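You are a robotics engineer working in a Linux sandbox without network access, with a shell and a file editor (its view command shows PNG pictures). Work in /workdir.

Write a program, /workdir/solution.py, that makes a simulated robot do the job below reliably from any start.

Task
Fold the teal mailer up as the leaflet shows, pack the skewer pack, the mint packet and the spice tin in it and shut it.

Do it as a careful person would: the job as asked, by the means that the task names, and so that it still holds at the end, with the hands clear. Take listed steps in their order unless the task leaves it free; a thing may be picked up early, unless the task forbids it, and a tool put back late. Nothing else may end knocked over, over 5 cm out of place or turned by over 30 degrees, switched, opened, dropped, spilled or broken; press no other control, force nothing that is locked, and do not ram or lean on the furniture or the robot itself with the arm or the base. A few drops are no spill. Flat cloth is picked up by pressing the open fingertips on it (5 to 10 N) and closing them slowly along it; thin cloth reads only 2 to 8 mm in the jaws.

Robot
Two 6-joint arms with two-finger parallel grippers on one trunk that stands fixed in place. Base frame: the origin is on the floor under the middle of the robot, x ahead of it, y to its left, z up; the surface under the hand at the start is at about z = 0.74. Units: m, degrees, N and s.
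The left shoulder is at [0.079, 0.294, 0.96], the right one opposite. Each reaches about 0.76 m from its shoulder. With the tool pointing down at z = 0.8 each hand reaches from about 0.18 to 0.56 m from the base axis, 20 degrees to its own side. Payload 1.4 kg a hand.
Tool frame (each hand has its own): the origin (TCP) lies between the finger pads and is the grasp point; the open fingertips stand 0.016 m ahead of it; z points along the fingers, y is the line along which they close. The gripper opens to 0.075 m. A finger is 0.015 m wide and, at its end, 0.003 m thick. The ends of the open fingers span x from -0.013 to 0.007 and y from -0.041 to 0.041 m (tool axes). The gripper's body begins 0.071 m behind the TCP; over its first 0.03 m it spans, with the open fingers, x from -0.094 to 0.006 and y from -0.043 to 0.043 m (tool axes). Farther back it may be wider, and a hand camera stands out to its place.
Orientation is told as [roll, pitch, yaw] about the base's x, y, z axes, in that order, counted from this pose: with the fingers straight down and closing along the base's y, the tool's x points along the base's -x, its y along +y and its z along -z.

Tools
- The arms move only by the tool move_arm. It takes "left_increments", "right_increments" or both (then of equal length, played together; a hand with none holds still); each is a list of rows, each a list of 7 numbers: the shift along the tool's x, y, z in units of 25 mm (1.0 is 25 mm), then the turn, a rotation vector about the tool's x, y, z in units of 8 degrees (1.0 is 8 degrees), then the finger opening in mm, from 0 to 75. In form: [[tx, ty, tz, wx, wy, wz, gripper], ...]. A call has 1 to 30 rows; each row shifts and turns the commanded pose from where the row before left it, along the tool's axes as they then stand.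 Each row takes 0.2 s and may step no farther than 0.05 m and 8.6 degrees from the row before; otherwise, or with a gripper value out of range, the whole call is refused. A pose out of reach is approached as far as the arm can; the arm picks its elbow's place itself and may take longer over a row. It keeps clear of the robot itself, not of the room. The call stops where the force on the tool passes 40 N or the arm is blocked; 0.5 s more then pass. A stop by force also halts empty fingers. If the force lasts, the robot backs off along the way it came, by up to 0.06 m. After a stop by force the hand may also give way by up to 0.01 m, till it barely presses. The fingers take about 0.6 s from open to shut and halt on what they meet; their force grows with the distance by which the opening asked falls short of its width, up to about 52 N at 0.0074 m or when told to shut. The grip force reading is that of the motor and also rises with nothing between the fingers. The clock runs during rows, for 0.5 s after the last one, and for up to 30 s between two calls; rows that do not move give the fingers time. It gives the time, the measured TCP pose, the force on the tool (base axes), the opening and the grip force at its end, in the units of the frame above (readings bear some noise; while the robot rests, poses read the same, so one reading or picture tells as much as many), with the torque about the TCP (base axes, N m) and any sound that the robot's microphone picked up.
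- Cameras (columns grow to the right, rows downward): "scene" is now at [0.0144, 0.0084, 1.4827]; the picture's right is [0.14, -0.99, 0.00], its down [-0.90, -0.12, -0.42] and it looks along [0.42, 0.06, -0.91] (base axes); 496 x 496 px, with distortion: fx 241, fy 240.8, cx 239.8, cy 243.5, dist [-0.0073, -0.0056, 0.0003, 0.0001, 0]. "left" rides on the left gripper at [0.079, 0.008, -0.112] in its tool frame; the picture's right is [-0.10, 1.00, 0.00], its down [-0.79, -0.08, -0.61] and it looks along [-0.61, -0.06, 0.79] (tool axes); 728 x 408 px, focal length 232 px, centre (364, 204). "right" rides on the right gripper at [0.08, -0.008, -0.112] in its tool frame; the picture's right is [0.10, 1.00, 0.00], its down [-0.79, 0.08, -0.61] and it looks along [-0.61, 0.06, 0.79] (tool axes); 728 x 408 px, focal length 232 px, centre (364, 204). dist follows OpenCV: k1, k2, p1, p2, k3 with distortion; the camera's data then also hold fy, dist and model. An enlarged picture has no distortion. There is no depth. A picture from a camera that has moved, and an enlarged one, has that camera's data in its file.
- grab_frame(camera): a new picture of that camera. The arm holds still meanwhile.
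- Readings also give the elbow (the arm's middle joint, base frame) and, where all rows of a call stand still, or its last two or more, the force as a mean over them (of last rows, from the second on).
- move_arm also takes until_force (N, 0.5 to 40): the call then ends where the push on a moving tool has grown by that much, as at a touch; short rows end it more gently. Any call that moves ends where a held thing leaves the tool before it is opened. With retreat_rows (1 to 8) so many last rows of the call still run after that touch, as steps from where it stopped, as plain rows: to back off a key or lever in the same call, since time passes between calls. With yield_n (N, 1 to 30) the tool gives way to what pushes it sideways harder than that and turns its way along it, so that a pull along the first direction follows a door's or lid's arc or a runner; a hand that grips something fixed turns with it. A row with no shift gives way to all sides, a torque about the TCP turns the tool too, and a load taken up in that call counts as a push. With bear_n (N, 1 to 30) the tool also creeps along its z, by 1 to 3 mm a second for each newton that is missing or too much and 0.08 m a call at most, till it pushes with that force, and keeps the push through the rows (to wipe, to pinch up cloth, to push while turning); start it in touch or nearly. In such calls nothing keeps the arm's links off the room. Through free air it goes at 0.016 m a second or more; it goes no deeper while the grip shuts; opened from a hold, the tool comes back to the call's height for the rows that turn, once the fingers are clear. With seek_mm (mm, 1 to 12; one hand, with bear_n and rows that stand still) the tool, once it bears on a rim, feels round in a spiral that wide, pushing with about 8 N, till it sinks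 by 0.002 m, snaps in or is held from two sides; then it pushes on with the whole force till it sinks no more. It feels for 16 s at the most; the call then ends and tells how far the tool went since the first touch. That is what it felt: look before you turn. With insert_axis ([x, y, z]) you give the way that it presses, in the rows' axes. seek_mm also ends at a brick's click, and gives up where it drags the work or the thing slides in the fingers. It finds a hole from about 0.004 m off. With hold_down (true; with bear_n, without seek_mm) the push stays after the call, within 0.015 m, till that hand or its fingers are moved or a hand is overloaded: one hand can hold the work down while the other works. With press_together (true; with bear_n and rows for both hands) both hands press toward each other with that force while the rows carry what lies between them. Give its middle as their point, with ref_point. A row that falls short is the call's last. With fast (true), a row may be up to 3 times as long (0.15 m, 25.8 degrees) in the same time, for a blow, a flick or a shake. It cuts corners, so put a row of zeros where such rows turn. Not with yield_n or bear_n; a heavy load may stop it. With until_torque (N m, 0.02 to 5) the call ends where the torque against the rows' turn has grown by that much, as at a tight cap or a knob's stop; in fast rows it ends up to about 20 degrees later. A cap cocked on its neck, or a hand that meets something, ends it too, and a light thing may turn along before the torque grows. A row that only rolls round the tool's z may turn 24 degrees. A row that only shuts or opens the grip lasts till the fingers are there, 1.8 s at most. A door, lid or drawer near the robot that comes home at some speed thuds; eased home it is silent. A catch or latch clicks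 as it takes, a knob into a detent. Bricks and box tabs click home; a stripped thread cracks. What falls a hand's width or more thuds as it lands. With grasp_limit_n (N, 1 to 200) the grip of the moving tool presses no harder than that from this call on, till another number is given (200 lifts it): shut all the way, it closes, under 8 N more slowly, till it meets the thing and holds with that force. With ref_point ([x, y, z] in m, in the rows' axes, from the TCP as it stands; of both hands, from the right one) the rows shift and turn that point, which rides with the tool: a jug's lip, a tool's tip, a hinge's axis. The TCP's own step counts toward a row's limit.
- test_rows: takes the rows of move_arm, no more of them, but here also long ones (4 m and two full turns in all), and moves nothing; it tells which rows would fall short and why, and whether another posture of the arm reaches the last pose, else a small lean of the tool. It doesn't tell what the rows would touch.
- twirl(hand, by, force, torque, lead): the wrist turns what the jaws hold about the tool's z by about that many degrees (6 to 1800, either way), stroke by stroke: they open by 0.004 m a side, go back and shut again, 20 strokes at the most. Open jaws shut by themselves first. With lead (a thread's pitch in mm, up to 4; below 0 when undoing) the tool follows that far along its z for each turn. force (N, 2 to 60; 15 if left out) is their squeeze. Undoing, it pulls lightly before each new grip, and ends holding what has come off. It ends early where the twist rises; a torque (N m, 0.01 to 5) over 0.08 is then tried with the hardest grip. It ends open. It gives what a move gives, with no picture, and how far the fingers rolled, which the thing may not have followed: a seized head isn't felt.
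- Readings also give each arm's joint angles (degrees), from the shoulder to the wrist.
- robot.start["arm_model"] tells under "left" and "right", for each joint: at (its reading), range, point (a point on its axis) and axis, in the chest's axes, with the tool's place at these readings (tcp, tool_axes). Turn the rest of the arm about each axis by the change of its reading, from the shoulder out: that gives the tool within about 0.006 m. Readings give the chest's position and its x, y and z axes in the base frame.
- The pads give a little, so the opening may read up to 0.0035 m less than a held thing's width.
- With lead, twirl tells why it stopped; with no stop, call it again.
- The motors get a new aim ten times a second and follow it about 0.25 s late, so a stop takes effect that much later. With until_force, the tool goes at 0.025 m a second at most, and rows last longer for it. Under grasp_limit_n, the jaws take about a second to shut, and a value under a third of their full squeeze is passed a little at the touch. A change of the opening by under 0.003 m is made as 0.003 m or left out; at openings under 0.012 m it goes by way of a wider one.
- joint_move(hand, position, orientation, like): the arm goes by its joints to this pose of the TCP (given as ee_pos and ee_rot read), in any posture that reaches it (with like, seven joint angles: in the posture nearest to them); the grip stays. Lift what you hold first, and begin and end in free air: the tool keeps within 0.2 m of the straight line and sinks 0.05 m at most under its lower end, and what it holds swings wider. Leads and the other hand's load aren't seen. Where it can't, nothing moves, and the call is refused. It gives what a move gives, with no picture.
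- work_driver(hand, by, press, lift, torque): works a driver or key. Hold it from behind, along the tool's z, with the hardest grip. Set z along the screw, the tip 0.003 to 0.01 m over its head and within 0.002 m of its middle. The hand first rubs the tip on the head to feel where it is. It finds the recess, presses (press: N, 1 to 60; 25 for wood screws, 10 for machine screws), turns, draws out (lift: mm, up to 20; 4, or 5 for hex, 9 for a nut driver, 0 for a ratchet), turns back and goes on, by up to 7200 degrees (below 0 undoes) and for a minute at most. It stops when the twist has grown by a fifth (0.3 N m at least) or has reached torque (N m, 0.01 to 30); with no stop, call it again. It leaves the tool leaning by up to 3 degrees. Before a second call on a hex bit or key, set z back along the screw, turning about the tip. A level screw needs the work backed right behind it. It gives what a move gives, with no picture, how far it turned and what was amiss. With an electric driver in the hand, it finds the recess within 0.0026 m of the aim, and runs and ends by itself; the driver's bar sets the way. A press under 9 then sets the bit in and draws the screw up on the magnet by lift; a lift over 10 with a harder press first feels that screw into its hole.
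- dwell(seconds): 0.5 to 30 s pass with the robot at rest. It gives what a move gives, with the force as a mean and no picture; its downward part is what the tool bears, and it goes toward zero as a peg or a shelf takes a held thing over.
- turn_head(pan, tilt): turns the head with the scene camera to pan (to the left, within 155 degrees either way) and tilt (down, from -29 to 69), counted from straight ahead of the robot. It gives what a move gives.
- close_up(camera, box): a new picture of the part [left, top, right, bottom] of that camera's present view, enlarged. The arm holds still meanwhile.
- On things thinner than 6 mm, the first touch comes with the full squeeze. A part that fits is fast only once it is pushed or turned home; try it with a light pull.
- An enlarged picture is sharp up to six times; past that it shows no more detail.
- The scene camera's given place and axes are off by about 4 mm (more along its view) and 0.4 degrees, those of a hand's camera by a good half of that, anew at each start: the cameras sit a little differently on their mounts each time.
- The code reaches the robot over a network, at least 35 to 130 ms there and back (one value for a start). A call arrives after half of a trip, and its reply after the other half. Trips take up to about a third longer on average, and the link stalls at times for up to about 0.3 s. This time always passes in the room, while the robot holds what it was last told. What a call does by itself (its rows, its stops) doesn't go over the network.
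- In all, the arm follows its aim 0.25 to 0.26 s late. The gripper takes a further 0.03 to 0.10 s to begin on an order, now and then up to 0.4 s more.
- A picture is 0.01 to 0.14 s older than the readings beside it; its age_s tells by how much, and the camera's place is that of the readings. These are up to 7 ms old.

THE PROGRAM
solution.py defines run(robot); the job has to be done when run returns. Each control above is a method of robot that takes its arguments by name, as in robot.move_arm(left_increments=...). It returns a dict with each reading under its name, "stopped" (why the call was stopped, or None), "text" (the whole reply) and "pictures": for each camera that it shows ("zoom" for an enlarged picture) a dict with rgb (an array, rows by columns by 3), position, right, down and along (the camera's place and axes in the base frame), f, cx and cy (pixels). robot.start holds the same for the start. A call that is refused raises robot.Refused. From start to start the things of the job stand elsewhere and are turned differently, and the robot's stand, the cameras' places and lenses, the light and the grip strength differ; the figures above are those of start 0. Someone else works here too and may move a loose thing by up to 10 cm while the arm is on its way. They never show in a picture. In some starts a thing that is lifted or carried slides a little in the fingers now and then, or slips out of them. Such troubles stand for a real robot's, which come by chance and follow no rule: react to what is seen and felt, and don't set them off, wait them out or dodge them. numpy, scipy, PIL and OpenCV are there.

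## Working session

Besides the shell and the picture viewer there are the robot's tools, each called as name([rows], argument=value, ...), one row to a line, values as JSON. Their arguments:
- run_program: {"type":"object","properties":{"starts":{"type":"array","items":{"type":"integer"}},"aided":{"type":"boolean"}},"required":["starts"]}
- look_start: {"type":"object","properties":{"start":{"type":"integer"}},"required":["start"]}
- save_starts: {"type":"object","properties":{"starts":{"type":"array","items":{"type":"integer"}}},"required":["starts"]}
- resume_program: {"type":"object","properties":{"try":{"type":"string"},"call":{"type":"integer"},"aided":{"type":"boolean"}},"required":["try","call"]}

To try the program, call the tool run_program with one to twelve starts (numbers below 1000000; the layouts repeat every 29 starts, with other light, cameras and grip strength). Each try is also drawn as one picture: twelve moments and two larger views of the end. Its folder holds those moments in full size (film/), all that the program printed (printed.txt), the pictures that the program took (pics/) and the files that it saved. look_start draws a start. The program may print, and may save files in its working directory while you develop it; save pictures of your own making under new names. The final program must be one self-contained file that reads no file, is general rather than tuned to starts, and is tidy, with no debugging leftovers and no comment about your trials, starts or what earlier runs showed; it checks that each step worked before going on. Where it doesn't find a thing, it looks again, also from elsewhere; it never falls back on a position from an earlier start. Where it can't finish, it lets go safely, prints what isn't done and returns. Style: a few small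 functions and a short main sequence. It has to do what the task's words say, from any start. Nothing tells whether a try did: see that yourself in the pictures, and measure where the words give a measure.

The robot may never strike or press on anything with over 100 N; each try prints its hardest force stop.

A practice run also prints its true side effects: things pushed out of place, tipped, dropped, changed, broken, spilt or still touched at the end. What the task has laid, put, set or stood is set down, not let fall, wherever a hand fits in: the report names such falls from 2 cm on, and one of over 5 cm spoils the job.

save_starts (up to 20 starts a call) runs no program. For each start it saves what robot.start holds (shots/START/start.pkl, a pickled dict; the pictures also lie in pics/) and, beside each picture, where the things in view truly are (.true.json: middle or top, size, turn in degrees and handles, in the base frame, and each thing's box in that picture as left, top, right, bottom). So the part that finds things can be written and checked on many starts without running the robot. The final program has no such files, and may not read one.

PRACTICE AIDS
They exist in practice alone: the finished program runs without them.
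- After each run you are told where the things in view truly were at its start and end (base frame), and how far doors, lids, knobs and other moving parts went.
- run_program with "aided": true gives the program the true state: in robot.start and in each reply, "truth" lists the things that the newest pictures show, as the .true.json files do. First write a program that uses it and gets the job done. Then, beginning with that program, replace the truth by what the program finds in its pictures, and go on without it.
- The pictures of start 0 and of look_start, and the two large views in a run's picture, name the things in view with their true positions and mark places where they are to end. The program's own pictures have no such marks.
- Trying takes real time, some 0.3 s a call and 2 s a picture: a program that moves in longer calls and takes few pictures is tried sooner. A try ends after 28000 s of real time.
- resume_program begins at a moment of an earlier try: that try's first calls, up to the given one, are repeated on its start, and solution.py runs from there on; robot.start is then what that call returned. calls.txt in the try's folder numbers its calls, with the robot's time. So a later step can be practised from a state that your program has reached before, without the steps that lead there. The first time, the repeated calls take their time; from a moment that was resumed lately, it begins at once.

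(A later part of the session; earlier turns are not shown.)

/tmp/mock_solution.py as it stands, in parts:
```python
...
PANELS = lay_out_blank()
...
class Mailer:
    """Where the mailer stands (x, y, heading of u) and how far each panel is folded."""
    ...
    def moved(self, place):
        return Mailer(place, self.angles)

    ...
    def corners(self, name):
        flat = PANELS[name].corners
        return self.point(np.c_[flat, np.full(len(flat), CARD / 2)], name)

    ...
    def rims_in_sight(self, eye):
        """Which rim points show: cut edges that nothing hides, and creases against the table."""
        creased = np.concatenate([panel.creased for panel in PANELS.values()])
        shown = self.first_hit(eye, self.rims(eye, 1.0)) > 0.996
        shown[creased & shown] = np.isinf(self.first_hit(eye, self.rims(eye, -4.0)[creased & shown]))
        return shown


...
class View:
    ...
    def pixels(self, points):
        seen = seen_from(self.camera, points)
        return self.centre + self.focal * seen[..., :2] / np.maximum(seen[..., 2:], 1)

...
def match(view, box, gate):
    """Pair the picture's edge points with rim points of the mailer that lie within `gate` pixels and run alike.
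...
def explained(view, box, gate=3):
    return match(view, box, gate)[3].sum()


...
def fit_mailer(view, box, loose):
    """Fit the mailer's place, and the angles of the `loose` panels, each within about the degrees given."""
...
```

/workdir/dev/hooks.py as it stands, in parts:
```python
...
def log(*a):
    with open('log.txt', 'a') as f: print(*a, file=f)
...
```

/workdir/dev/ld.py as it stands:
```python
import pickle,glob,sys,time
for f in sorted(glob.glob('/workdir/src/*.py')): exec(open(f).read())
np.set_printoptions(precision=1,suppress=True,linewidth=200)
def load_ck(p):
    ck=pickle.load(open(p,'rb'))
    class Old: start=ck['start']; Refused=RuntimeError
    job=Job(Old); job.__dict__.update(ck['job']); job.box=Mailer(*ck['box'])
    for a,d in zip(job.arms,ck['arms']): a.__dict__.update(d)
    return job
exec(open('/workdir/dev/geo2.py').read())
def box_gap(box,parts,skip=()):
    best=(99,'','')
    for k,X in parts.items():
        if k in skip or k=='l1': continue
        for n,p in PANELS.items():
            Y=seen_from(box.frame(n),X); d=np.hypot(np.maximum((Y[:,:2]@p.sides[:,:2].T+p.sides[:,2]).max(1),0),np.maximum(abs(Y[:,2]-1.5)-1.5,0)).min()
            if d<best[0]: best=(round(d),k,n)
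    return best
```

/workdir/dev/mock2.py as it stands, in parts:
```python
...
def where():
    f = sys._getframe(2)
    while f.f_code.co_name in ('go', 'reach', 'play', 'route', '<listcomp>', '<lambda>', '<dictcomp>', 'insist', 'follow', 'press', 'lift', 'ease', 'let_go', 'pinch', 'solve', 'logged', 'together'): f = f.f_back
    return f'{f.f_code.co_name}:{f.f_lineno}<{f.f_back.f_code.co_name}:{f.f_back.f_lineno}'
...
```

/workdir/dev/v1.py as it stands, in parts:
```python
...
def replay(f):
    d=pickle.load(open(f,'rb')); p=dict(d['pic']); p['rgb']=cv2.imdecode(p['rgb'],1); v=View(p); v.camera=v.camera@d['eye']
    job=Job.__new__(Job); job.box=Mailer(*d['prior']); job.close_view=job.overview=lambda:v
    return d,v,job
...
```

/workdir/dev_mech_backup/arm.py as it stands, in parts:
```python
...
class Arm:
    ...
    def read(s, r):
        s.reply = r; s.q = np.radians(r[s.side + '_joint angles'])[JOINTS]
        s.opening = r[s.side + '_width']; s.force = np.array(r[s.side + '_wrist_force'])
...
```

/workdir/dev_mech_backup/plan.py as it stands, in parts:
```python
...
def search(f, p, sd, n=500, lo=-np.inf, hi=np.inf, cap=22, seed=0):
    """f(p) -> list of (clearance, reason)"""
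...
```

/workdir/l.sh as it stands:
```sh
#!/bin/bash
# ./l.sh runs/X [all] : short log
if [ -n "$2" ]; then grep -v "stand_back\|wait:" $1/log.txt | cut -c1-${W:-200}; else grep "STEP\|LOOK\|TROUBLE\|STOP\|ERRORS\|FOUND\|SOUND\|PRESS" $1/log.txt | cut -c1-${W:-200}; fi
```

```bash
cd /workdir; cat dev/v1.py; cat runs/084_start0/printed.txt | head -20; for s in 8 13 22; do echo == $s; ./l.sh runs/084_start$s | sed -n '/STEP 14/,$p' | cut -c1-170; done
```

```text
"""replay saved looks: python3 dev/v1.py 'runs/083*' pattern [all]"""
exec(open('/workdir/dev/ld.py').read())
def short(n): return n if isinstance(n, str) else 'rl'[n[1] > 0] + ''.join(w[0] for w in n[0].split()).upper()
def replay(f):
    d=pickle.load(open(f,'rb')); p=dict(d['pic']); p['rgb']=cv2.imdecode(p['rgb'],1); v=View(p); v.camera=v.camera@d['eye']
    job=Job.__new__(Job); job.box=Mailer(*d['prior']); job.close_view=job.overview=lambda:v
    return d,v,job
if __name__=='__main__' and len(sys.argv)>2:
  for f in sorted(glob.glob(sys.argv[1]+'/look_*.pkl')):
    d=pickle.load(open(f,'rb'))
    if not re.search(sys.argv[2],d['where']): continue
    d,v,job=replay(f); a,k=d['args']; t=time.time(); T=d['true']
    try: job.look(*a,**k); ok=''
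    except Trouble: ok='FAIL'
    b=job.box; L=dict(a[0]) if a else {}
    print(f[5:-4],d['where'][:14],ok,f'{time.time()-t:.0f}s',(b.place-[T['x'],T['y'],T['yaw']]).round(),' '.join(f"{short(n)}={b.angles[n]:.0f}({T.get(short(n),0):.0f})" for n in L if len(sys.argv)>3 or abs(b.angles[n]-T.get(short(n),0))>3))
the mailer is not to be made out
the mailer is not to be made out
the mailer is not to be made out
the mailer is not to be made out
the mailer is not to be made out
the mailer is not to be made out
the mailer is not to be made out
the mailer is not to be made out
the mailer is not to be made out
Not done: shut the lid
== 8
975 STEP 14 fold the tuck flap
978 LOOK fold_tuck:1497 [433.8   4.2  -0.3] d2,2,0 front=91 back=90 lid=-3(0) lFE=90 lBE=90 lW=12 lO=89 lT=90(82) lI=90(97) rFE=90 rBE=90 rO=89 rT=90(83) rI=90(97) | 
1008 LOOK check_tuck:1511 [434.4   6.    0.3] d1,2,0 front=91 back=92 tuck=56 lFE=90 lBE=90 lW=11 lO=89 lT=90(82) lI=90(97) rFE=90 rBE=90 rO=89 rT=90(83) rI=90(97) | 
1008 STEP 15 fold the left wing
1023 LOOK fold_wing:1523 [433.9   6.    0.1] d2,2,0 front=91 back=92 tuck=56 lFE=90 lBE=90 lW=11 lO=89 lT=90(82) lI=90(97) rFE=90 rBE=90 rO=89 rT=91(83) rI=90(97) | 
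1053 LOOK check_wing:1529 [431.    6.4  -0.6] d-3,2,0 front=91 back=90 tuck=56 lFE=90 lBE=90 lW=85 lO=89 lT=90(82) lI=90(97) rFE=90 rBE=90 rO=89 rT=91(83) rI=90(97) | 
1053 STEP 16 fold the right wing
1071 LOOK fold_wing:1523 [430.9   6.2  -0.7] d-3,2,0 front=91 back=90 tuck=57 lFE=90 lBE=90 lW=85 lO=89 lT=90(82) lI=90(97) rFE=90 rBE=90 rO=89 rT=91(83) rI=90(97) | 
1102 LOOK check_wing:1529 [430.8   5.9  -0.4] d-3,2,1 front=90 back=90 tuck=56 lFE=90 lBE=90 lW=85 lO=89 lT=91(82) lI=90(97) rFE=90 rBE=90 rW=84 rO=89 rT=91(83) rI=90(97)
1102 STEP 17 shut the lid
1109 LOOK shut_lid:1553 [430.9   6.   -0.4] d-3,2,1 front=90 back=90 tuck=56 lFE=90 lBE=90 lW=85 lO=89 lT=91(82) lI=90(97) rFE=90 rBE=90 rW=84 rO=89 rT=91(83) rI=90(97) |
  1126 follow:310<glide:316 R p2,0,153 e2,0,6 w35 F0,0,2 | lid=27 tuck=117 rW=86  STOP stopped in row 6 (right hand): the held thing left the tool; the commanded pose is 
1173 LOOK check_lid:1578 [433.4   4.9  -0.6] d0,4,0 front=90 back=89 lid=95(91) tuck=90 lFE=88 lBE=89 lW=85(89) lO=90 lT=94(82) lI=92(97) rFE=90 rBE=91 rW=84(89) rO=88 rT
1194 LOOK shut_lid:1553 [433.3   4.9  -0.6] d0,4,0 front=90 back=89 lid=95(91) tuck=90 lFE=89 lBE=89 lW=85(89) lO=90 lT=95(82) lI=93(97) rFE=90 rBE=91 rW=84(89) rO=88 rT=
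1227 LOOK check_lid:1578 [433.2   4.8  -0.6] d0,4,0 front=90 back=89 lid=95(91) tuck=90 lFE=87(90) lBE=92(90) lW=85(89) lO=90 lT=96(82) lI=93(97) rFE=89 rBE=90 rW=84(89) 
1247 LOOK shut_lid:1553 [433.2   4.8  -0.6] d0,4,0 front=90 back=89 lid=95(91) tuck=90 lFE=87(90) lBE=97(90) lW=85(89) lO=90 lT=96(82) lI=93(97) rFE=90 rBE=90 rW=84(89) r
1280 LOOK check_lid:1578 [433.    4.6  -0.7] d0,4,0 front=89 back=89 lid=95(91) tuck=90 lFE=87 lBE=98(90) lW=85(89) lO=90 lT=96(82) lI=93(97) rFE=90 rBE=91 rW=84(89) rO=8
== 13
889 STEP 14 fold the tuck flap
892 LOOK fold_tuck:1497 [427.1  11.9   0.2] d10,3,0 front=91 back=90 lFE=90 lBE=90 lW=10 lO=89 lT=89(83) lI=90(96) rFE=90 rBE=90 rO=89 rT=90(80) rI=90(99) | 
919 LOOK check_tuck:1511 [425.4  13.    1.4] d10,4,0 front=91 back=90 lid=3 tuck=54 lFE=90 lBE=90 lW=10 lO=89 lT=89(83) lI=90(96) rFE=90 rBE=90 rO=89 rT=90(80) rI=90(99) 
919 STEP 15 fold the left wing
937 LOOK fold_wing:1523 [425.2  13.    1.3] d10,4,0 front=91 back=90 lid=3 tuck=54 lFE=90 lBE=90 lW=10 lO=89 lT=90(83) lI=90(96) rFE=90 rBE=90 rO=89 rT=90(80) rI=90(99) |
968 LOOK check_wing:1529 [425.2  13.2   1.3] d10,4,0 front=91 back=90 lid=3 tuck=54 lFE=90 lBE=90 lW=86 lO=89 lT=90(83) lI=90(96) rFE=90 rBE=90 rO=89 rT=90(80) rI=90(99) 
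968 STEP 16 fold the right wing
986 LOOK fold_wing:1523 [424.8  13.6   1.1] d10,4,0 front=91 back=90 lid=5 tuck=53 lFE=90 lBE=90 lW=86 lO=89 lT=90(83) lI=90(96) rFE=90 rBE=90 rO=89 rT=90(80) rI=90(99) |
1016 LOOK check_wing:1529 [424.3  11.6  -0.5] d13,4,0 front=90 back=90 lid=3 tuck=49 lFE=90 lBE=90 lW=85 lO=88 lT=90(83) lI=90(96) rFE=90 rBE=90 rW=93 rO=89 rT=90(80) rI=
1016 STEP 17 shut the lid
1022 LOOK shut_lid:1553 [424.2  11.3  -0.5] d13,3,0 front=90 back=90 lid=3 tuck=49 lFE=90 lBE=90 lW=84 lO=88 lT=90(83) lI=90(96) rFE=90 rBE=90 rW=94 rO=90 rT=90(80) rI=90
1081 LOOK check_lid:1578 [427.6  11.    0.1] d10,3,0 front=90 back=89 lid=92 tuck=90 lFE=90 lBE=90 lW=84(89) lO=88 lT=89(83) lI=90(96) rFE=90 rBE=90 rW=94 rO=90 rT=89(80)
1101 LOOK shut_lid:1553 [427.9  10.9   0.1] d10,3,0 front=91 back=87(91) lid=96(91) tuck=90 lFE=90 lBE=90 lW=84(89) lO=88 lT=87(83) lI=89(96) rFE=90 rBE=90 rW=94 rO=90 rT
1134 LOOK check_lid:1578 [428.3  10.6   0. ] d10,3,0 front=90 back=88(91) lid=97(91) tuck=90 lFE=90 lBE=90 lW=84(89) lO=88 lT=87(83) lI=89(96) rFE=90 rBE=90 rW=94 rO=90 r
== 22
973 STEP 14 fold the tuck flap
976 LOOK fold_tuck:1497 [421.5   2.8  -4. ] d2,7,0 front=91 back=90 lid=-3 lFE=90 lBE=90 lW=10 lO=89 lT=91(80) lI=90(100) rFE=90 rBE=90 rO=89 rT=90(84) rI=89(95) | 
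1004 LOOK check_tuck:1511 [419.9   4.2  -3.3] d2,6,0 front=91 back=92(89) tuck=56 lFE=90 lBE=90 lW=9 lO=89 lT=91(80) lI=89(100) rFE=90 rBE=90 rO=90 rT=90(84) rI=88(95) | 
1004 STEP 15 fold the left wing
1023 LOOK fold_wing:1523 [420.    4.   -3.4] d2,6,1 front=91 back=92(89) tuck=55 lFE=90 lBE=90 lW=9 lO=89 lT=91(80) lI=89(100) rFE=90 rBE=90 rO=90 rT=90(84) rI=88(95) | 
1053 LOOK check_wing:1529 [420.2   4.1  -3.7] d1,6,0 front=91 back=92 tuck=54 lFE=90 lBE=90 lW=87 lO=89 lT=91(80) lI=90(100) rFE=90 rBE=90 rO=90 rT=90(84) rI=88(95) | 
1053 STEP 16 fold the right wing
1073 LOOK fold_wing:1523 [420.2   4.3  -3.8] d1,6,0 front=91 back=92 tuck=56 lFE=90 lBE=90 lW=87 lO=89 lT=91(80) lI=90(100) rFE=90 rBE=90 rO=90 rT=90(84) rI=88(95) | 
1103 LOOK check_wing:1529 [418.6   5.6  -2.7] d-2,7,0 front=90 back=90 tuck=56 lFE=90 lBE=90 lW=87 lO=89 lT=91(80) lI=90(100) rFE=90 rBE=90 rW=17 rO=90 rT=90(84) rI=88(95
TROUBLE a wing has not stayed in check_wing:1530
1138 LOOK fold_wing:1523 [420.2   6.1  -2.8] d-2,7,0 front=91 back=91 lid=4 tuck=53 lFE=90 lBE=90 lW=88 lO=90 lT=90(80) lI=89(100) rFE=90 rBE=90 rW=17 rO=89 rT=91(84) rI=
1168 LOOK check_wing:1529 [420.7   6.2  -2.4] d-2,7,0 front=91 back=90 lid=3 tuck=54 lFE=90 lBE=90 lW=87 lO=89 lT=90(80) lI=89(100) rFE=90 rBE=90 rW=18 rO=90 rT=90(84) rI
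TROUBLE a wing has not stayed in check_wing:1530
1204 LOOK fold_wing:1523 [421.3   6.8  -1.9] d-3,7,0 front=91 back=91 tuck=54 lFE=90 lBE=90 lW=88 lO=90 lT=90(80) lI=89(100) rFE=90 rBE=90 rW=17 rO=89 rT=90(84) rI=88(95)
1234 LOOK check_wing:1529 [423.6   7.3  -0.6] d-2,6,0 front=90 back=90 tuck=56 lFE=90 lBE=90 lW=87 lO=89 lT=91(80) lI=90(100) rFE=90 rBE=90 rW=18 rO=90 rT=90(84) rI=88(95
TROUBLE a wing has not stayed in check_wing:1530
1269 LOOK fold_wing:1523 [424.3   7.9  -0.7] d-2,7,0 front=91 back=90 tuck=54 lFE=90 lBE=90 lW=88 lO=90 lT=90(80) lI=89(100) rFE=90 rBE=90 rW=18 rO=89 rT=91(84) rI=88(95)
1299 LOOK check_wing:1529 [425.5   9.2  -0. ] d-3,7,0 front=91 back=90 lid=3 tuck=54 lFE=90 lBE=90 lW=87 lO=89 lT=91(80) lI=90(100) rFE=90 rBE=90 rW=19 rO=90 rT=91(84) rI
TROUBLE a wing has not stayed in check_wing:1530
1336 LOOK fold_wing:1523 [426.    9.5   0. ] d-2,7,0 front=91 back=90 tuck=56 lFE=90 lBE=90 lW=88 lO=90 lT=91(80) lI=89(100) rFE=90 rBE=90 rW=19 rO=89 rT=91(84) rI=88(95)
1368 LOOK check_wing:1529 [425.5   8.9  -0.1] d-2,7,0 front=91 back=90 tuck=56 lFE=90 lBE=90 lW=87 lO=89 lT=91(80) lI=89(100) rFE=90 rBE=90 rW=85 rO=90 rT=91(84) rI=88(95
1368 STEP 17 shut the lid
1374 LOOK shut_lid:1553 [425.5   9.   -0.1] d-3,7,0 front=91 back=90 tuck=56 lFE=90 lBE=90 lW=87 lO=89 lT=91(80) lI=89(100) rFE=90 rBE=90 rW=85 rO=90 rT=91(84) rI=87(95) 
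1436 LOOK check_lid:1578 [427.6   8.8  -0.3] d1,8,0 front=90 back=89 lid=93 tuck=90 lFE=88 lBE=92(90) lW=87 lO=90 lT=95(80) lI=93(100) rFE=90 rBE=90 rW=85(89) rO=89 rT=93
1456 LOOK shut_lid:1553 [427.6   8.8  -0.3] d1,8,0 front=90 back=89 lid=93 tuck=90 lFE=87 lBE=98(90) lW=87 lO=90 lT=95(80) lI=93(100) rFE=90 rBE=90 rW=85(89) rO=89 rT=94(
1492 LOOK check_lid:1578 [427.1   8.8  -0.4] d0,8,0 front=90 back=90 lid=93 tuck=90 lFE=90 lBE=100(90) lW=87 lO=90 lT=95(80) lI=93(100) rFE=90 rBE=90 rW=85(89) rO=89 rT=9
```

View /workdir/runs/084_start0/film.png

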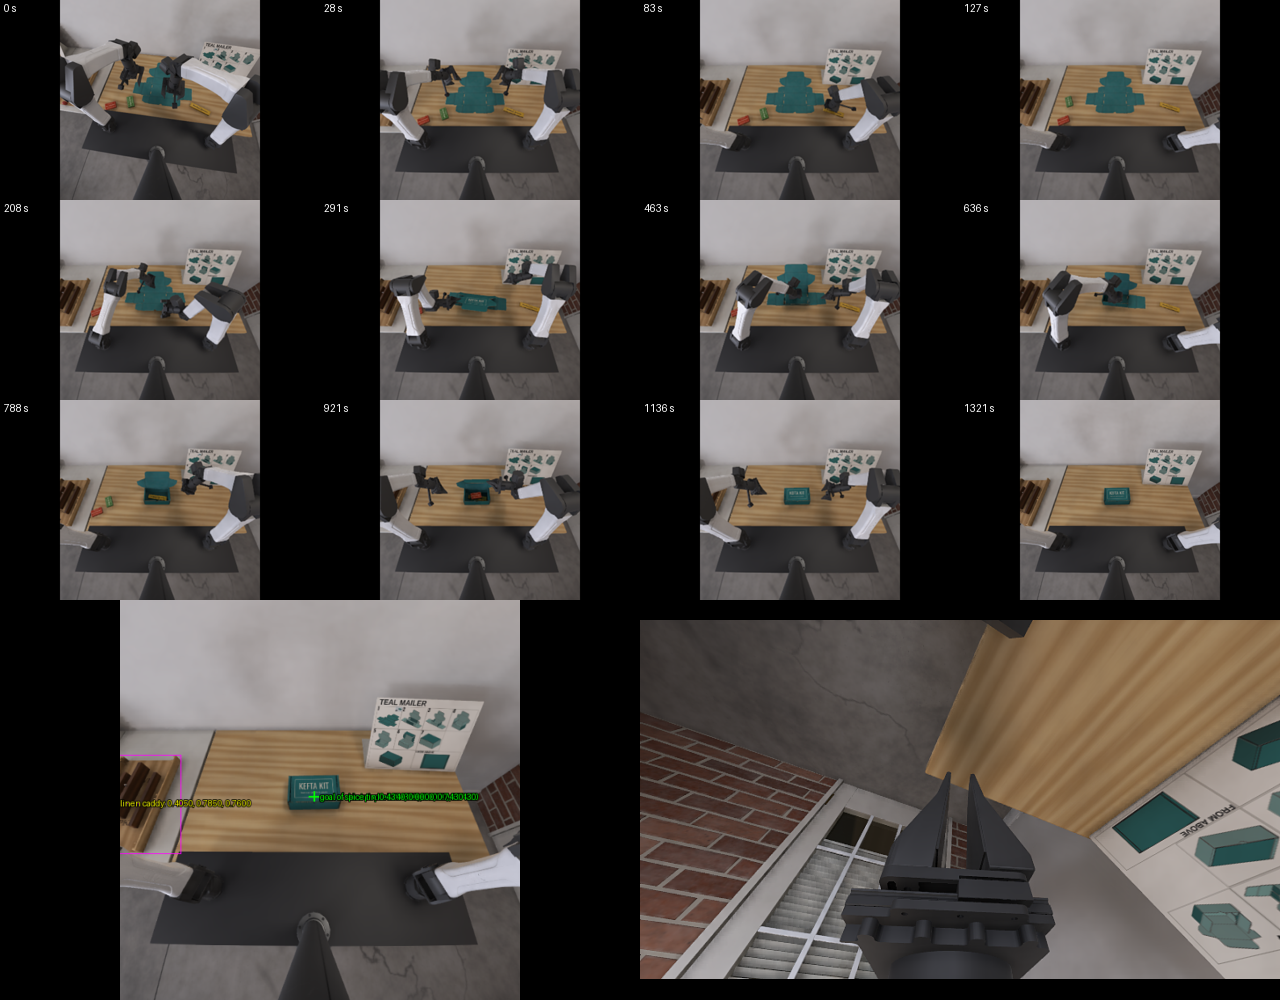

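```bash
cd /workdir; cat > dev/v5.py <<'EOF'
import sys; sys.argv=sys.argv[:1]
exec(open('/workdir/dev/v1.py').read())
rows=[]
for f in sorted(glob.glob('runs/084*/look_*.pkl')):
    d,v,job=replay(f); b=Mailer(*d['got'])
    shape=np.zeros(v.teal.shape,np.uint8)
    for name in PANELS: cv2.fillPoly(shape,[np.int32(8*v.pixels(b.corners(name)))],1,shift=3)
    A=shape.sum(); wrong=np.count_nonzero(np.where(shape,v.wood,v.teal)); 
    rows.append((d['where'].split(':')[0],explained(v,b),len(v.edges),wrong/A,(v.teal&(shape>0)).sum()/A,(v.teal&(shape==0)).sum()/A,f))
import collections
G=collections.defaultdict(list)
for r in rows: G[r[0]].append(r)
for k,rs in G.items():
    a=np.array([r[1:6] for r in rs],float); m=(a[:,0]-60)/a[:,1]
    print(f'{k:18s} n={len(rs):3d} expl {a[:,0].min():.0f}-{a[:,0].max():.0f} edges {a[:,1].min():.0f}-{a[:,1].max():.0f} ratio {m.min():.2f}/{np.median(m):.2f} wrong {np.median(a[:,2]):.3f}/{a[:,2].max():.3f} tealin {a[:,3].min():.2f} tealout {a[:,4].max():.3f}', rs[int(m.argmin())][-1][5:])
EOF
python3 dev/v5.py; for s in 6 14 16 24 25; do echo == $s; ./l.sh runs/084_start$s | sed -n '/STEP 15/,/STEP 17/p' | grep "check_wing\|STEP" | grep -o "^[0-9]* \|STEP.*\| lid=[^ ]*\|tuck=[^ ]*\|[lr]W=[^ ]*" | tr '\n' ' '; echo; done
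```

```text
check_front_wall   n= 11 expl 979-1232 edges 1551-1736 ratio 0.57/0.68 wrong 0.028/0.088 tealin 0.86 tealout 0.086 084_start25/look_0332.pkl
hold               n= 52 expl 1001-1602 edges 1478-2474 ratio 0.57/0.64 wrong 0.052/0.129 tealin 0.65 tealout 0.118 084_start16/look_0569.pkl
check_back_wall    n= 10 expl 1516-1819 edges 2170-2736 ratio 0.64/0.68 wrong 0.048/0.114 tealin 0.92 tealout 0.108 084_start25/look_0399.pkl
bring              n= 25 expl 1467-1925 edges 1991-3424 ratio 0.54/0.68 wrong 0.059/0.178 tealin 0.75 tealout 0.107 084_start6/look_1230.pkl
check_ears         n= 20 expl 1283-1775 edges 1954-2553 ratio 0.61/0.67 wrong 0.055/0.098 tealin 0.90 tealout 0.087 084_start13/look_0543.pkl
check_square       n= 10 expl 1424-1627 edges 2012-2514 ratio 0.62/0.68 wrong 0.061/0.120 tealin 0.92 tealout 0.115 084_start16/look_0664.pkl
check_side_wall    n= 20 expl 1342-1610 edges 1861-2409 ratio 0.64/0.69 wrong 0.047/0.132 tealin 0.93 tealout 0.123 084_start16/look_0773.pkl
lies_in_box        n= 66 expl 1295-1515 edges 1875-2376 ratio 0.57/0.62 wrong 0.102/0.173 tealin 0.80 tealout 0.085 084_start3/look_0812.pkl
fetch              n= 30 expl 1287-1520 edges 1847-2347 ratio 0.58/0.64 wrong 0.074/0.167 tealin 0.81 tealout 0.084 084_start3/look_0830.pkl
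fold_tuck          n= 10 expl 1328-1444 edges 2142-2321 ratio 0.59/0.63 wrong 0.132/0.172 tealin 0.80 tealout 0.080 084_start22/look_0976.pkl
check_tuck         n= 10 expl 1573-1735 edges 2602-2943 ratio 0.55/0.57 wrong 0.163/0.210 tealin 0.72 tealout 0.100 084_start3/look_0919.pkl
fold_wing          n= 34 expl 1411-1855 edges 2395-3301 ratio 0.54/0.56 wrong 0.152/0.175 tealin 0.65 tealout 0.053 084_start3/look_0985.pkl
check_wing         n= 34 expl 1208-2196 edges 2914-4059 ratio 0.38/0.55 wrong 0.153/0.189 tealin 0.69 tealout 0.031 084_start25/look_1220.pkl
shut_lid           n= 18 expl 1534-2154 edges 3325-5613 ratio 0.28/0.52 wrong 0.138/0.185 tealin 0.69 tealout 0.004 084_start8/look_1194.pkl
check_lid          n= 18 expl 272-1632 edges 566-5579 ratio 0.28/0.33 wrong 0.140/0.418 tealin 0.56 tealout 0.403 084_start8/look_1173.pkl
raise_front_edge   n=  1 expl 728-728 edges 974-974 ratio 0.69/0.69 wrong 0.031/0.031 tealin 0.60 tealout 0.031 084_start24/look_0488.pkl
== 6
1015  STEP 15 fold the left wing 1064   lid=3 tuck=56 lW=83 1128   lid=3 tuck=56 lW=86 1128  STEP 16 fold the right wing 1176   lid=3 tuck=51 lW=85 rW=63 1276  tuck=56 lW=85 rW=85 1276  STEP 17 shut the lid 
== 14
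1135  STEP 15 fold the left wing 1188  tuck=56 lW=18 1257   lid=3 tuck=54 lW=87 1257  STEP 16 fold the right wing 1309   lid=3 tuck=55 lW=86 rW=87 1309  STEP 17 shut the lid 
== 16
1028  STEP 15 fold the left wing 1078   lid=3 tuck=54 lW=19 1144   lid=3 tuck=52 lW=88 1144  STEP 16 fold the right wing 1194   lid=3 tuck=52 lW=88 rW=87 1194  STEP 17 shut the lid 
== 24
1247  STEP 15 fold the left wing 1298  tuck=52 lW=61 1401   lid=3 tuck=52 lW=90 1401  STEP 16 fold the right wing 1448   lid=4(1) tuck=51 lW=89 rW=91 1448  STEP 17 shut the lid 
== 25
1041  STEP 15 fold the left wing 1085  tuck=56 lW=23 1150  tuck=56 lW=23 1220   lid=9(1) tuck=54 lW=62 1318   lid=3 tuck=56 lW=88 1318  STEP 16 fold the right wing 1370  tuck=56 lW=88 rW=18 1441  tuck=57 lW=88 rW=18 1512  tuck=57 lW=87 rW=86 1512  STEP 17 shut the lid 
```

```bash
cd /workdir; ./l.sh runs/084_start22 all | sed -n '/STEP 15/,/^1138 LOOK/p' | grep -v LOOK | cut -c1-150; sed -n '/^def push_flap/,/^def /p' src/7_fold.py; sed -n '/def glide/,/^class /p;/def follow/,/def glide/p' src/2_arms.py | head -60
```

```text
1004 STEP 15 fold the left wing
  1010 stand_by:821<get_ready:1082 L p-37,215,141 e3,0,1 w0 F8,2,0 R p-39,-215,137 e1,0,-3 w0 F-6,2,-2 |
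  1015 take_tuck:1490<fold_wing:1521 R p3,-136,218 e0,0,-4 w36 F-6,3,1 |
  1017 reach:253<take_tuck:1491 R p15,-63,210 e-1,-1,-4 w36 F-7,-3,3 |
  1018 reach:263<take_tuck:1491 R p19,-63,222 e3,-1,8 w36 F0,0,-5 |
  1018 reach:263<take_tuck:1491 R p15,-61,213 e-1,1,-1 w36 F0,-1,3 |
  1019 reach:263<take_tuck:1491 R p15,-62,211 e-1,0,-3 w36 F7,1,-5 |
  1020 reach:263<take_tuck:1491 R p15,-62,212 e-1,0,-1 w36 F7,0,-3 |
  1022 pinch:288<take_tuck:1492 R p17,-62,216 e1,0,2 w2 F6,0,0 | tuck=56
  1023 fold_wing:1522 R p16,-63,214 e1,-1,0 w2 F6,0,2 |
  1025 push_flap:1226<fold_wing:1524 L p103,180,155 e2,3,0 w0 F-16,-4,-1 |
  1026 reach:253<push_flap:1227 L p90,133,125 e-3,0,-5 w0 F12,3,-2 | back=91
  1027 reach:263<push_flap:1227 L p95,132,130 e1,0,0 w0 F11,3,-2 |
  1028 reach:263<push_flap:1227 L p94,133,129 e0,0,-1 w0 F-10,-1,2 |
  1030 follow:310<push_flap:1228 L p56,137,128 e-4,-2,0 w0 F11,2,-3 |
  1032 follow:310<push_flap:1228 L p19,129,128 e-7,-1,2 w0 F10,4,-3 | lW=50
  1034 follow:310<push_flap:1228 L p-8,90,128 e-14,-7,3 w0 F6,2,-3 | lW=92
  1035 follow:310<push_flap:1228 L p11,59,135 e-4,-5,9 w0 F6,0,-4 | lW=129
  1037 follow:310<push_flap:1228 L p24,50,125 e-3,-2,-1 w0 F0,3,4 | lW=145
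  1037 insist:272<push_flap:1229 L p29,53,126 e2,1,0 w0 F1,1,3 | lW=148
  1038 insist:272<push_flap:1229 L p30,53,126 e2,1,0 w0 F2,2,3 |
  1039 insist:272<push_flap:1229 L p29,53,126 e2,1,0 w0 F0,1,1 |
  1048 follow:310<push_flap:1231 L p18,128,127 e3,-1,1 w0 F-8,-2,1 | lW=87
  1049 push_flap:1232<fold_wing:1524 L p21,190,148 e6,1,2 w0 F-8,-4,1 |
  1050 ease:281<let_go:296 R p15,-61,215 e0,0,2 w2 F3,-1,0 |
  1052 let_go:297<fold_wing:1525 R p15,-61,215 e0,0,2 w36 F3,1,-4 |
  1053 let_go:298<fold_wing:1525 R p5,-140,227 e3,0,5 w36 F-1,3,-5 |
1053 STEP 16 fold the right wing
  1060 stand_by:821<get_ready:1082 L p-42,217,144 e-2,2,4 w0 F7,2,0 R p-36,-214,141 e4,1,1 w0 F-6,4,0 |
  1065 take_tuck:1490<fold_wing:1521 L p6,138,223 e3,3,0 w36 F-7,-2,2 |
  1067 reach:253<take_tuck:1491 L p17,63,216 e1,1,1 w36 F-6,3,2 |
  1068 reach:263<take_tuck:1491 L p19,63,214 e2,1,0 w36 F1,2,4 |
  1068 reach:263<take_tuck:1491 L p18,62,222 e1,0,7 w36 F-2,0,-5 |
  1069 reach:263<take_tuck:1491 L p16,61,216 e-1,-1,2 w36 F2,1,3 |
  1070 reach:263<take_tuck:1491 L p17,63,214 e0,1,0 w36 F-1,1,3 |
  1072 pinch:288<take_tuck:1492 L p18,63,215 e1,1,1 w2 F2,1,4 |
  1073 fold_wing:1522 L p18,64,213 e1,2,-2 w2 F0,2,8 |
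  1074 push_flap:1226<fold_wing:1524 R p110,-181,154 e7,-4,-1 w0 F-8,3,0 |
  1076 reach:253<push_flap:1227 R p91,-132,132 e-3,1,2 w0 F8,-2,-2 |
  1076 reach:263<push_flap:1227 R p94,-133,126 e-1,-1,-4 w0 F9,-2,-1 |
  1077 reach:263<push_flap:1227 R p96,-132,129 e1,0,-1 w0 F-1,0,-4 |
  1078 reach:263<push_flap:1227 R p95,-133,129 e0,0,-1 w0 F11,-2,-3 |
  1080 follow:310<push_flap:1228 R p59,-137,128 e-2,2,0 w0 F9,-1,-4 | rW=10
  1082 follow:310<push_flap:1228 R p16,-130,126 e-11,0,-1 w0 F8,-5,-2 | rW=51
  1084 follow:310<push_flap:1228 R p-8,-90,129 e-16,7,4 w0 F6,-3,-5 | rW=23
  1085 follow:310<push_flap:1228 R p15,-62,133 e-2,2,7 w0 F7,-1,-5 | tuck=58 rW=18 x=421 skx=419 mix=423 spx=424
  1086 follow:310<push_flap:1228 R p27,-49,134 e-1,3,7 w0 F1,-1,4 |
  1087 insist:272<push_flap:1229 R p32,-52,132 e4,0,5 w0 F3,-1,4 |
  1088 insist:272<push_flap:1229 R p32,-53,130 e4,-1,4 w0 F0,0,4 |
  1089 insist:272<push_flap:1229 R p31,-54,125 e2,-2,-1 w0 F0,0,3 |
  1098 follow:310<push_flap:1231 R p17,-128,129 e1,1,3 w0 F-7,2,2 |
  1100 push_flap:1232<fold_wing:1524 R p21,-190,152 e5,-1,6 w0 F1,2,-4 |
  1100 ease:281<let_go:296 L p20,64,214 e4,3,-1 w2 F-3,-1,1 |
  1102 let_go:297<fold_wing:1525 L p18,65,207 e1,3,-7 w36 F-3,0,0 |
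  1103 let_go:298<fold_wing:1525 L p6,141,227 e4,1,4 w36 F2,-1,-3 |
TROUBLE a wing has not stayed in check_wing:1530
  1106 ease:281<retreat:1618 L p10,139,227 e3,0,4 w36 F3,0,-2 |
  1108 grip:293<retreat:1619 L p10,138,227 e3,0,4 w50 F0,-1,0 |
  1109 retreat:1620 L p4,178,229 e4,0,2 w50 F7,1,-1 |
  1110 ease:281<lift:284 L p4,177,230 e3,-1,2 w50 F6,1,-2 |
  1111 lift:285<retreat:1622 L p4,177,309 e4,-1,11 w50 F0,-2,-1 |
  1112 ease:281<retreat:1618 R p17,-191,152 e3,0,7 w0 F1,1,-4 |
  1114 grip:293<retreat:1619 R p17,-191,152 e3,0,6 w14 F0,0,0 |
  1115 retreat:1620 R p4,-223,169 e4,0,3 w14 F0,2,-5 |
  1116 ease:281<lift:284 R p1,-222,170 e0,1,4 w14 F0,3,-3 |
  1117 lift:285<retreat:1622 R p6,-223,245 e5,0,9 w14 F0,2,-2 |
  1128 stand_by:821<get_ready:1082 L p-44,216,137 e-4,1,-3 w0 F-6,-1,-1 R p-48,-217,136 e-8,-2,-4 w0 F-6,1,-1 |
  1133 take_tuck:1490<fold_wing:1521 L p13,138,223 e4,2,1 w36 F-6,-3,2 |
  1134 reach:253<take_tuck:1491 L p20,61,213 e-2,-1,-1 w36 F-6,3,3 |
  1135 reach:263<take_tuck:1491 L p25,62,217 e3,0,2 w36 F-6,4,2 |
  1136 reach:263<take_tuck:1491 L p22,62,213 e0,0,-1 w36 F7,-2,-4 |
  1138 pinch:288<take_tuck:1492 L p21,62,216 e-2,0,2 w2 F5,-2,-2 | tuck=55
  1138 fold_wing:1522 L p19,62,213 e-3,0,-1 w2 F3,-1,2 |
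def push_flap(job, arm, name, v, keys):
    """Fold an ear or a wing in by pushing on its outer face. Keys: its angle, the fingertip's u, the lean, the force."""
    box = job.box

    def aim(angle, u, heading, tilt, roll, force, gap, out=0):
        pose = box.bent({name: angle}).behind(name, (u, arm.side * (v + out)), sided(arm.side, heading, tilt, roll), gap)
        return pose, 0, force * box.bent({name: angle - 25}).way(UP, name)

    keys, upright = [(*keys[0][:5], 0, 24), *((*key, 0) for key in keys)], next(key for key in keys if key[0] == 90)
    arm.go(shifted(aim(*keys[0], 45)[0], 25 * UP), width=0)
    arm.reach(aim(*keys[0])[0])
    arm.follow(keys, aim, [8, 5, 6, 6, 6, 2, 8], burst=6)
    arm.insist()
    job.wait(6)
    arm.follow([keys[-1], (*keys[-2][:5], 0, 0), (*upright[:5], 0, 0), (75, *upright[1:5], 0, 20)], aim, [12, 8, 8, 8, 8, 2, 10])
    arm.go(shifted(arm.goal, box.way([0, 60 * arm.side, 20])), step=25)
    job.box = box.bent({name: 90})


# An ear is pushed low at first and upward, or its wall tips in and jams it on the base.
EARS = {'back ear': [(-10, 80, -72, 52, -90, 1), (45, 91, -65, 52, -100, 1), (90, 93, -58, 52, -108, 1),
                     (130, 93, -46, 47, -120, 1), (163, 93, -40, 48, -120, 0)],
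        'front ear': [(0, -75, -84, 52, -80, 1), (50, -91, -70, 55, -90, 1), (90, -93, -70, 55, -98, 1),
                      (130, -93, -78, 57, -100, 1), (163, -93, -85, 62, -90, 0)]}


def fold_ears(job, side):
    def follow(self, keys, aim, steps, burst=30, gain=0):
        """Move through key rows of numbers; aim(*row) gives (pose, opening, push) for any row between them."""
        route, joints, keys = [], self.aim, np.array(keys, float)
        for a, b in zip(keys, keys[1:]):
            for row in np.linspace(a, b, int((np.abs(b - a) / steps).max()) + 2)[1:]:
                pose, width, push = aim(*row)
                joints = self.solve(pose, joints)
                route.append((joints, width, push))
        self.extra = np.zeros(6)
        for i in range(0, len(route), burst):
            self.play(route[i:i + burst])
            self.lean_in(gain)

    def glide(self, keys, aim):
    def glide(self, keys, aim):
        """Follow the keys in six rows from each to the next."""
        for pair in zip(keys, keys[1:]):
            self.follow(pair, aim, np.abs(np.subtract(*pair)) / 5.5 + 1e-3)


class Rig:
```

```bash
cd /workdir; python3 - <<'EOF'
import re,glob,numpy as np
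for f in sorted(glob.glob('runs/084*/log.txt')):
    L=open(f).read().split('\n'); i0=[i for i,l in enumerate(L) if 'STEP 15' in l][0]
    cur=[];
    for l in L[i0:]:
        m=re.search(r'follow:310<push_flap:1228 ([LR]) p(-?\d+),(-?\d+),(-?\d+) e(-?\d+),(-?\d+),(-?\d+).*\|(.*)',l)
        if m:
            p=np.array(list(map(int,m.groups()[1:4]))); e=np.array(list(map(int,m.groups()[4:7]))); s=1 if m[1]=='L' else -1
            def pol(p): 
                a=(58-p[0], s*p[1]-91.5); return np.hypot(*a), np.degrees(np.arctan2(a[0],a[1]))%360
            r,a=pol(p); rg,ag=pol(p-e); w=re.search(r'[lr]W=(-?\d+)',m[8])
            cur.append(f"{r:.0f}@{(a+20)%360-20:.0f}z{p[2]}({w[1] if w else ''})"); hand=m[1]
        elif cur and 'insist' in l:
            w=re.search(r'[lr]W=(-?\d+)',l); cur.append(f"I({w[1] if w else ''})")
        elif cur:
            print(f[9:-8].ljust(8),hand,' '.join(cur)); cur=[]
EOF
```

```text
start0   L 46@1z129() 54@45z127(48) 63@91z130(92) 52@127z137(131) 52@141z124(144) I(148) I() I()
start0   R 44@0z127(9) 55@47z126(48) 65@91z126(93) 56@124z132(130) 54@142z127(148) I(150) I() I()
start13  L 45@-1z129() 53@45z127(50) 60@91z128(91) 52@128z130(128) 50@146z125(145) I(147) I() I(145)
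start13  R 48@-4z125(7) 53@45z124(43) 60@90z126(93) 55@125z128(132) 54@141z124(150) I(158) I() I()
start14  L 51@1z126() 56@45z125(51) 63@90z128(24) 47@126z131(12) 48@146z126() I(14) I() I()
start14  L 50@-3z129() 51@45z128(53) 61@91z128(90) 49@130z135(129) 49@145z123(144) I(147) I() I()
start14  R 45@-9z126(9) 50@43z127(52) 59@93z129(95) 51@131z136(130) 51@144z126(144) I(146) I() I()
start16  L 45@4z126(12) 60@49z124(52) 69@91z127(26) 54@121z130(23) 53@140z124(20) I() I(18) I()
start16  L 45@1z126() 56@48z123(52) 64@90z124(90) 56@125z129(127) 52@142z123(143) I(147) I() I()
start16  R 46@-5z130(9) 53@43z128(50) 62@90z128(93) 52@128z133(131) 51@147z128(149) I() I() I()
start22  L 46@3z128() 54@46z128(50) 66@91z128(92) 57@125z135(129) 54@141z125(145) I(148) I() I()
start22  R 46@-1z128(10) 57@47z126(51) 66@91z129(23) 52@124z133(18) 53@144z134() I() I() I()
start22  R 46@1z127() 60@50z123(50) 62@90z129(23) 50@125z132(12) 49@146z132() I(10) I(14) I()
start22  R 47@-4z126() 53@43z127(52) 59@91z130(25) 46@128z135(19) 48@153z138(17) I(19) I() I()
start22  R 46@-1z128() 53@46z128(54) 60@91z132(26) 48@126z133(19) 48@149z134(16) I() I() I()
start22  R 45@-8z129() 51@44z129(52) 56@93z132(92) 50@132z137(128) 49@150z136(146) I() I() I()
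start24  L 48@-4z123() 52@44z126(52) 63@90z122(77) 62@124z123(107) 61@140z123(119) I(114) I() I(108)
start24  L 45@-1z127() 55@52z127() 61@91z126(93) 50@129z131(131) 49@146z126(148) I(151) I() I()
start24  R 50@-8z127(6) 50@40z129(44) 56@91z128(92) 52@129z132(132) 50@146z127(150) I(156) I() I()
start25  L 47@-6z127() 51@43z128(54) 60@90z132(32) 51@130z138() 51@145z127(29) I() I() I()
start25  L 47@-5z122() 55@54z119(32) 60@91z127() 50@127z128(28) 50@146z126() I(26) I() I()
start25  L 49@-8z117() 49@40z121(53) 55@91z116(76) 59@128z119(108) 59@146z118(122) I(118) I(113) I(106)
start25  L 48@-5z126() 53@51z126() 60@92z128(94) 54@130z131(130) 49@146z121(145) I(147) I() I()
start25  R 45@-6z123(10) 53@44z123(51) 60@93z126(25) 46@128z127(20) 48@150z126(18) I() I() I()
start25  R 45@-3z126() 54@45z125(52) 58@93z129(25) 47@130z130(19) 49@151z127() I() I() I()
start25  R 44@-8z129() 49@41z131(52) 55@93z133(92) 50@132z135(128) 48@148z121(144) I(146) I() I()
start3   L 46@-3z128() 53@42z126(51) 60@90z128(92) 52@128z133(128) 49@144z122(142) I(147) I() I()
start3   R 46@-9z126(8) 51@39z127(44) 56@91z128(95) 51@128z129(132) 48@148z125(153) I(155) I() I()
start6   L 45@-5z133() 53@43z132(51) 61@91z132(90) 52@130z137(128) 51@146z126(142) I(145) I(143) I()
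start6   L 44@0z132() 54@51z129() 61@93z131(93) 53@131z136(129) 51@147z128(143) I(146) I() I(144)
start6   R 45@-6z125(10) 52@44z123(50) 64@91z122(80) 64@125z123(110) 63@142z124(124) I(119) I(106) I(104)
start6   R 45@-5z129() 51@52z128() 58@94z131(93) 49@133z135(129) 50@149z130(144) I(146) I() I()
start8   L 49@-4z128() 51@39z129(45) 58@90z132(93) 52@128z137(130) 50@143z127(145) I(147) I() I()
start8   R 46@-11z129(8) 49@40z128(48) 56@92z131(91) 50@132z135(128) 48@149z126(144) I(146) I(144) I()
```

```bash
cd /workdir; cat > dev/v5.py <<'EOF'
import sys; sys.argv=sys.argv[:1]
exec(open('/workdir/dev/v1.py').read())
import collections
rng=np.random.default_rng(0)
def share(v,b):
    rims,_,_,w=match(v,b,3)
    return len(set(rims[w>0.4]))/b.rims_in_sight(v.camera[:3,3]).sum()
G=collections.defaultdict(list); W=collections.defaultdict(list)
for f in sorted(glob.glob('runs/084*/look_*.pkl')):
    d,v,job=replay(f); b=Mailer(*d['got']); k=d['where'].split(':')[0]
    G[k].append((share(v,b),f))
    if rng.random()<0.25:
        o=fit_mailer(v,b.moved(b.place+rng.normal(0,1,3)*[30,30,15]),{n:2 for n,a in b.angles.items() if a})
        if (np.abs(o.place-b.place)>[6,6,3]).any(): W[k].append((share(v,o),(explained(v,o)-60)/len(v.edges)))
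for k,rs in G.items():
    a=np.array([r[0] for r in rs]); print(f'{k:18s} n={len(rs):3d} share {a.min():.2f}/{np.median(a):.2f}', min(rs)[1][9:-4], 'wrong:',' '.join(f'{x:.2f}/{y:.2f}' for x,y in sorted(W[k])[::-1][:4]))
EOF
time python3 dev/v5.py
```

```text
check_front_wall   n= 11 share 0.55/0.68 start25/look_0332 wrong: 
hold               n= 52 share 0.45/0.69 start3/look_0663 wrong: 0.31/0.39 0.23/0.26 0.17/0.21 0.08/0.05
check_back_wall    n= 10 share 0.78/0.87 start25/look_0399 wrong: 0.09/0.07 0.08/0.05 0.04/0.02
bring              n= 25 share 0.60/0.84 start6/look_1198 wrong: 0.40/0.35 0.30/0.27 0.08/0.06 0.08/0.05
check_ears         n= 20 share 0.64/0.80 start16/look_0554 wrong: 0.10/0.10
check_square       n= 10 share 0.72/0.79 start25/look_0636 wrong: 0.05/0.01
check_side_wall    n= 20 share 0.61/0.65 start22/look_0854 wrong: 0.20/0.29 0.12/0.12 0.08/0.05 0.06/0.04
lies_in_box        n= 66 share 0.61/0.64 start22/look_0973 wrong: 0.23/0.29 0.17/0.17 0.15/0.15 0.14/0.10
fetch              n= 30 share 0.61/0.64 start22/look_0916 wrong: 0.21/0.22 0.19/0.19 0.09/0.07 0.06/0.05
fold_tuck          n= 10 share 0.61/0.64 start13/look_0892 wrong: 0.09/0.07
check_tuck         n= 10 share 0.60/0.63 start14/look_1135 wrong: 0.06/0.05
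fold_wing          n= 34 share 0.52/0.57 start6/look_1098 wrong: 0.08/0.06 0.06/0.07 0.05/0.03 0.05/0.04
check_wing         n= 34 share 0.38/0.59 start25/look_1220 wrong: 0.22/0.26 0.22/0.26 0.06/0.03
shut_lid           n= 18 share 0.49/0.57 start8/look_1247 wrong: 0.21/0.26 0.09/0.06 0.07/0.03 0.06/0.02
check_lid          n= 18 share 0.43/0.49 start8/look_1280 wrong: 0.32/0.19 0.17/0.12 0.08/-0.00 0.06/0.01
raise_front_edge   n=  1 share 0.54/0.54 start24/look_0488 wrong: 
real	0m22.697s
user	0m22.026s
sys	0m0.927s
```

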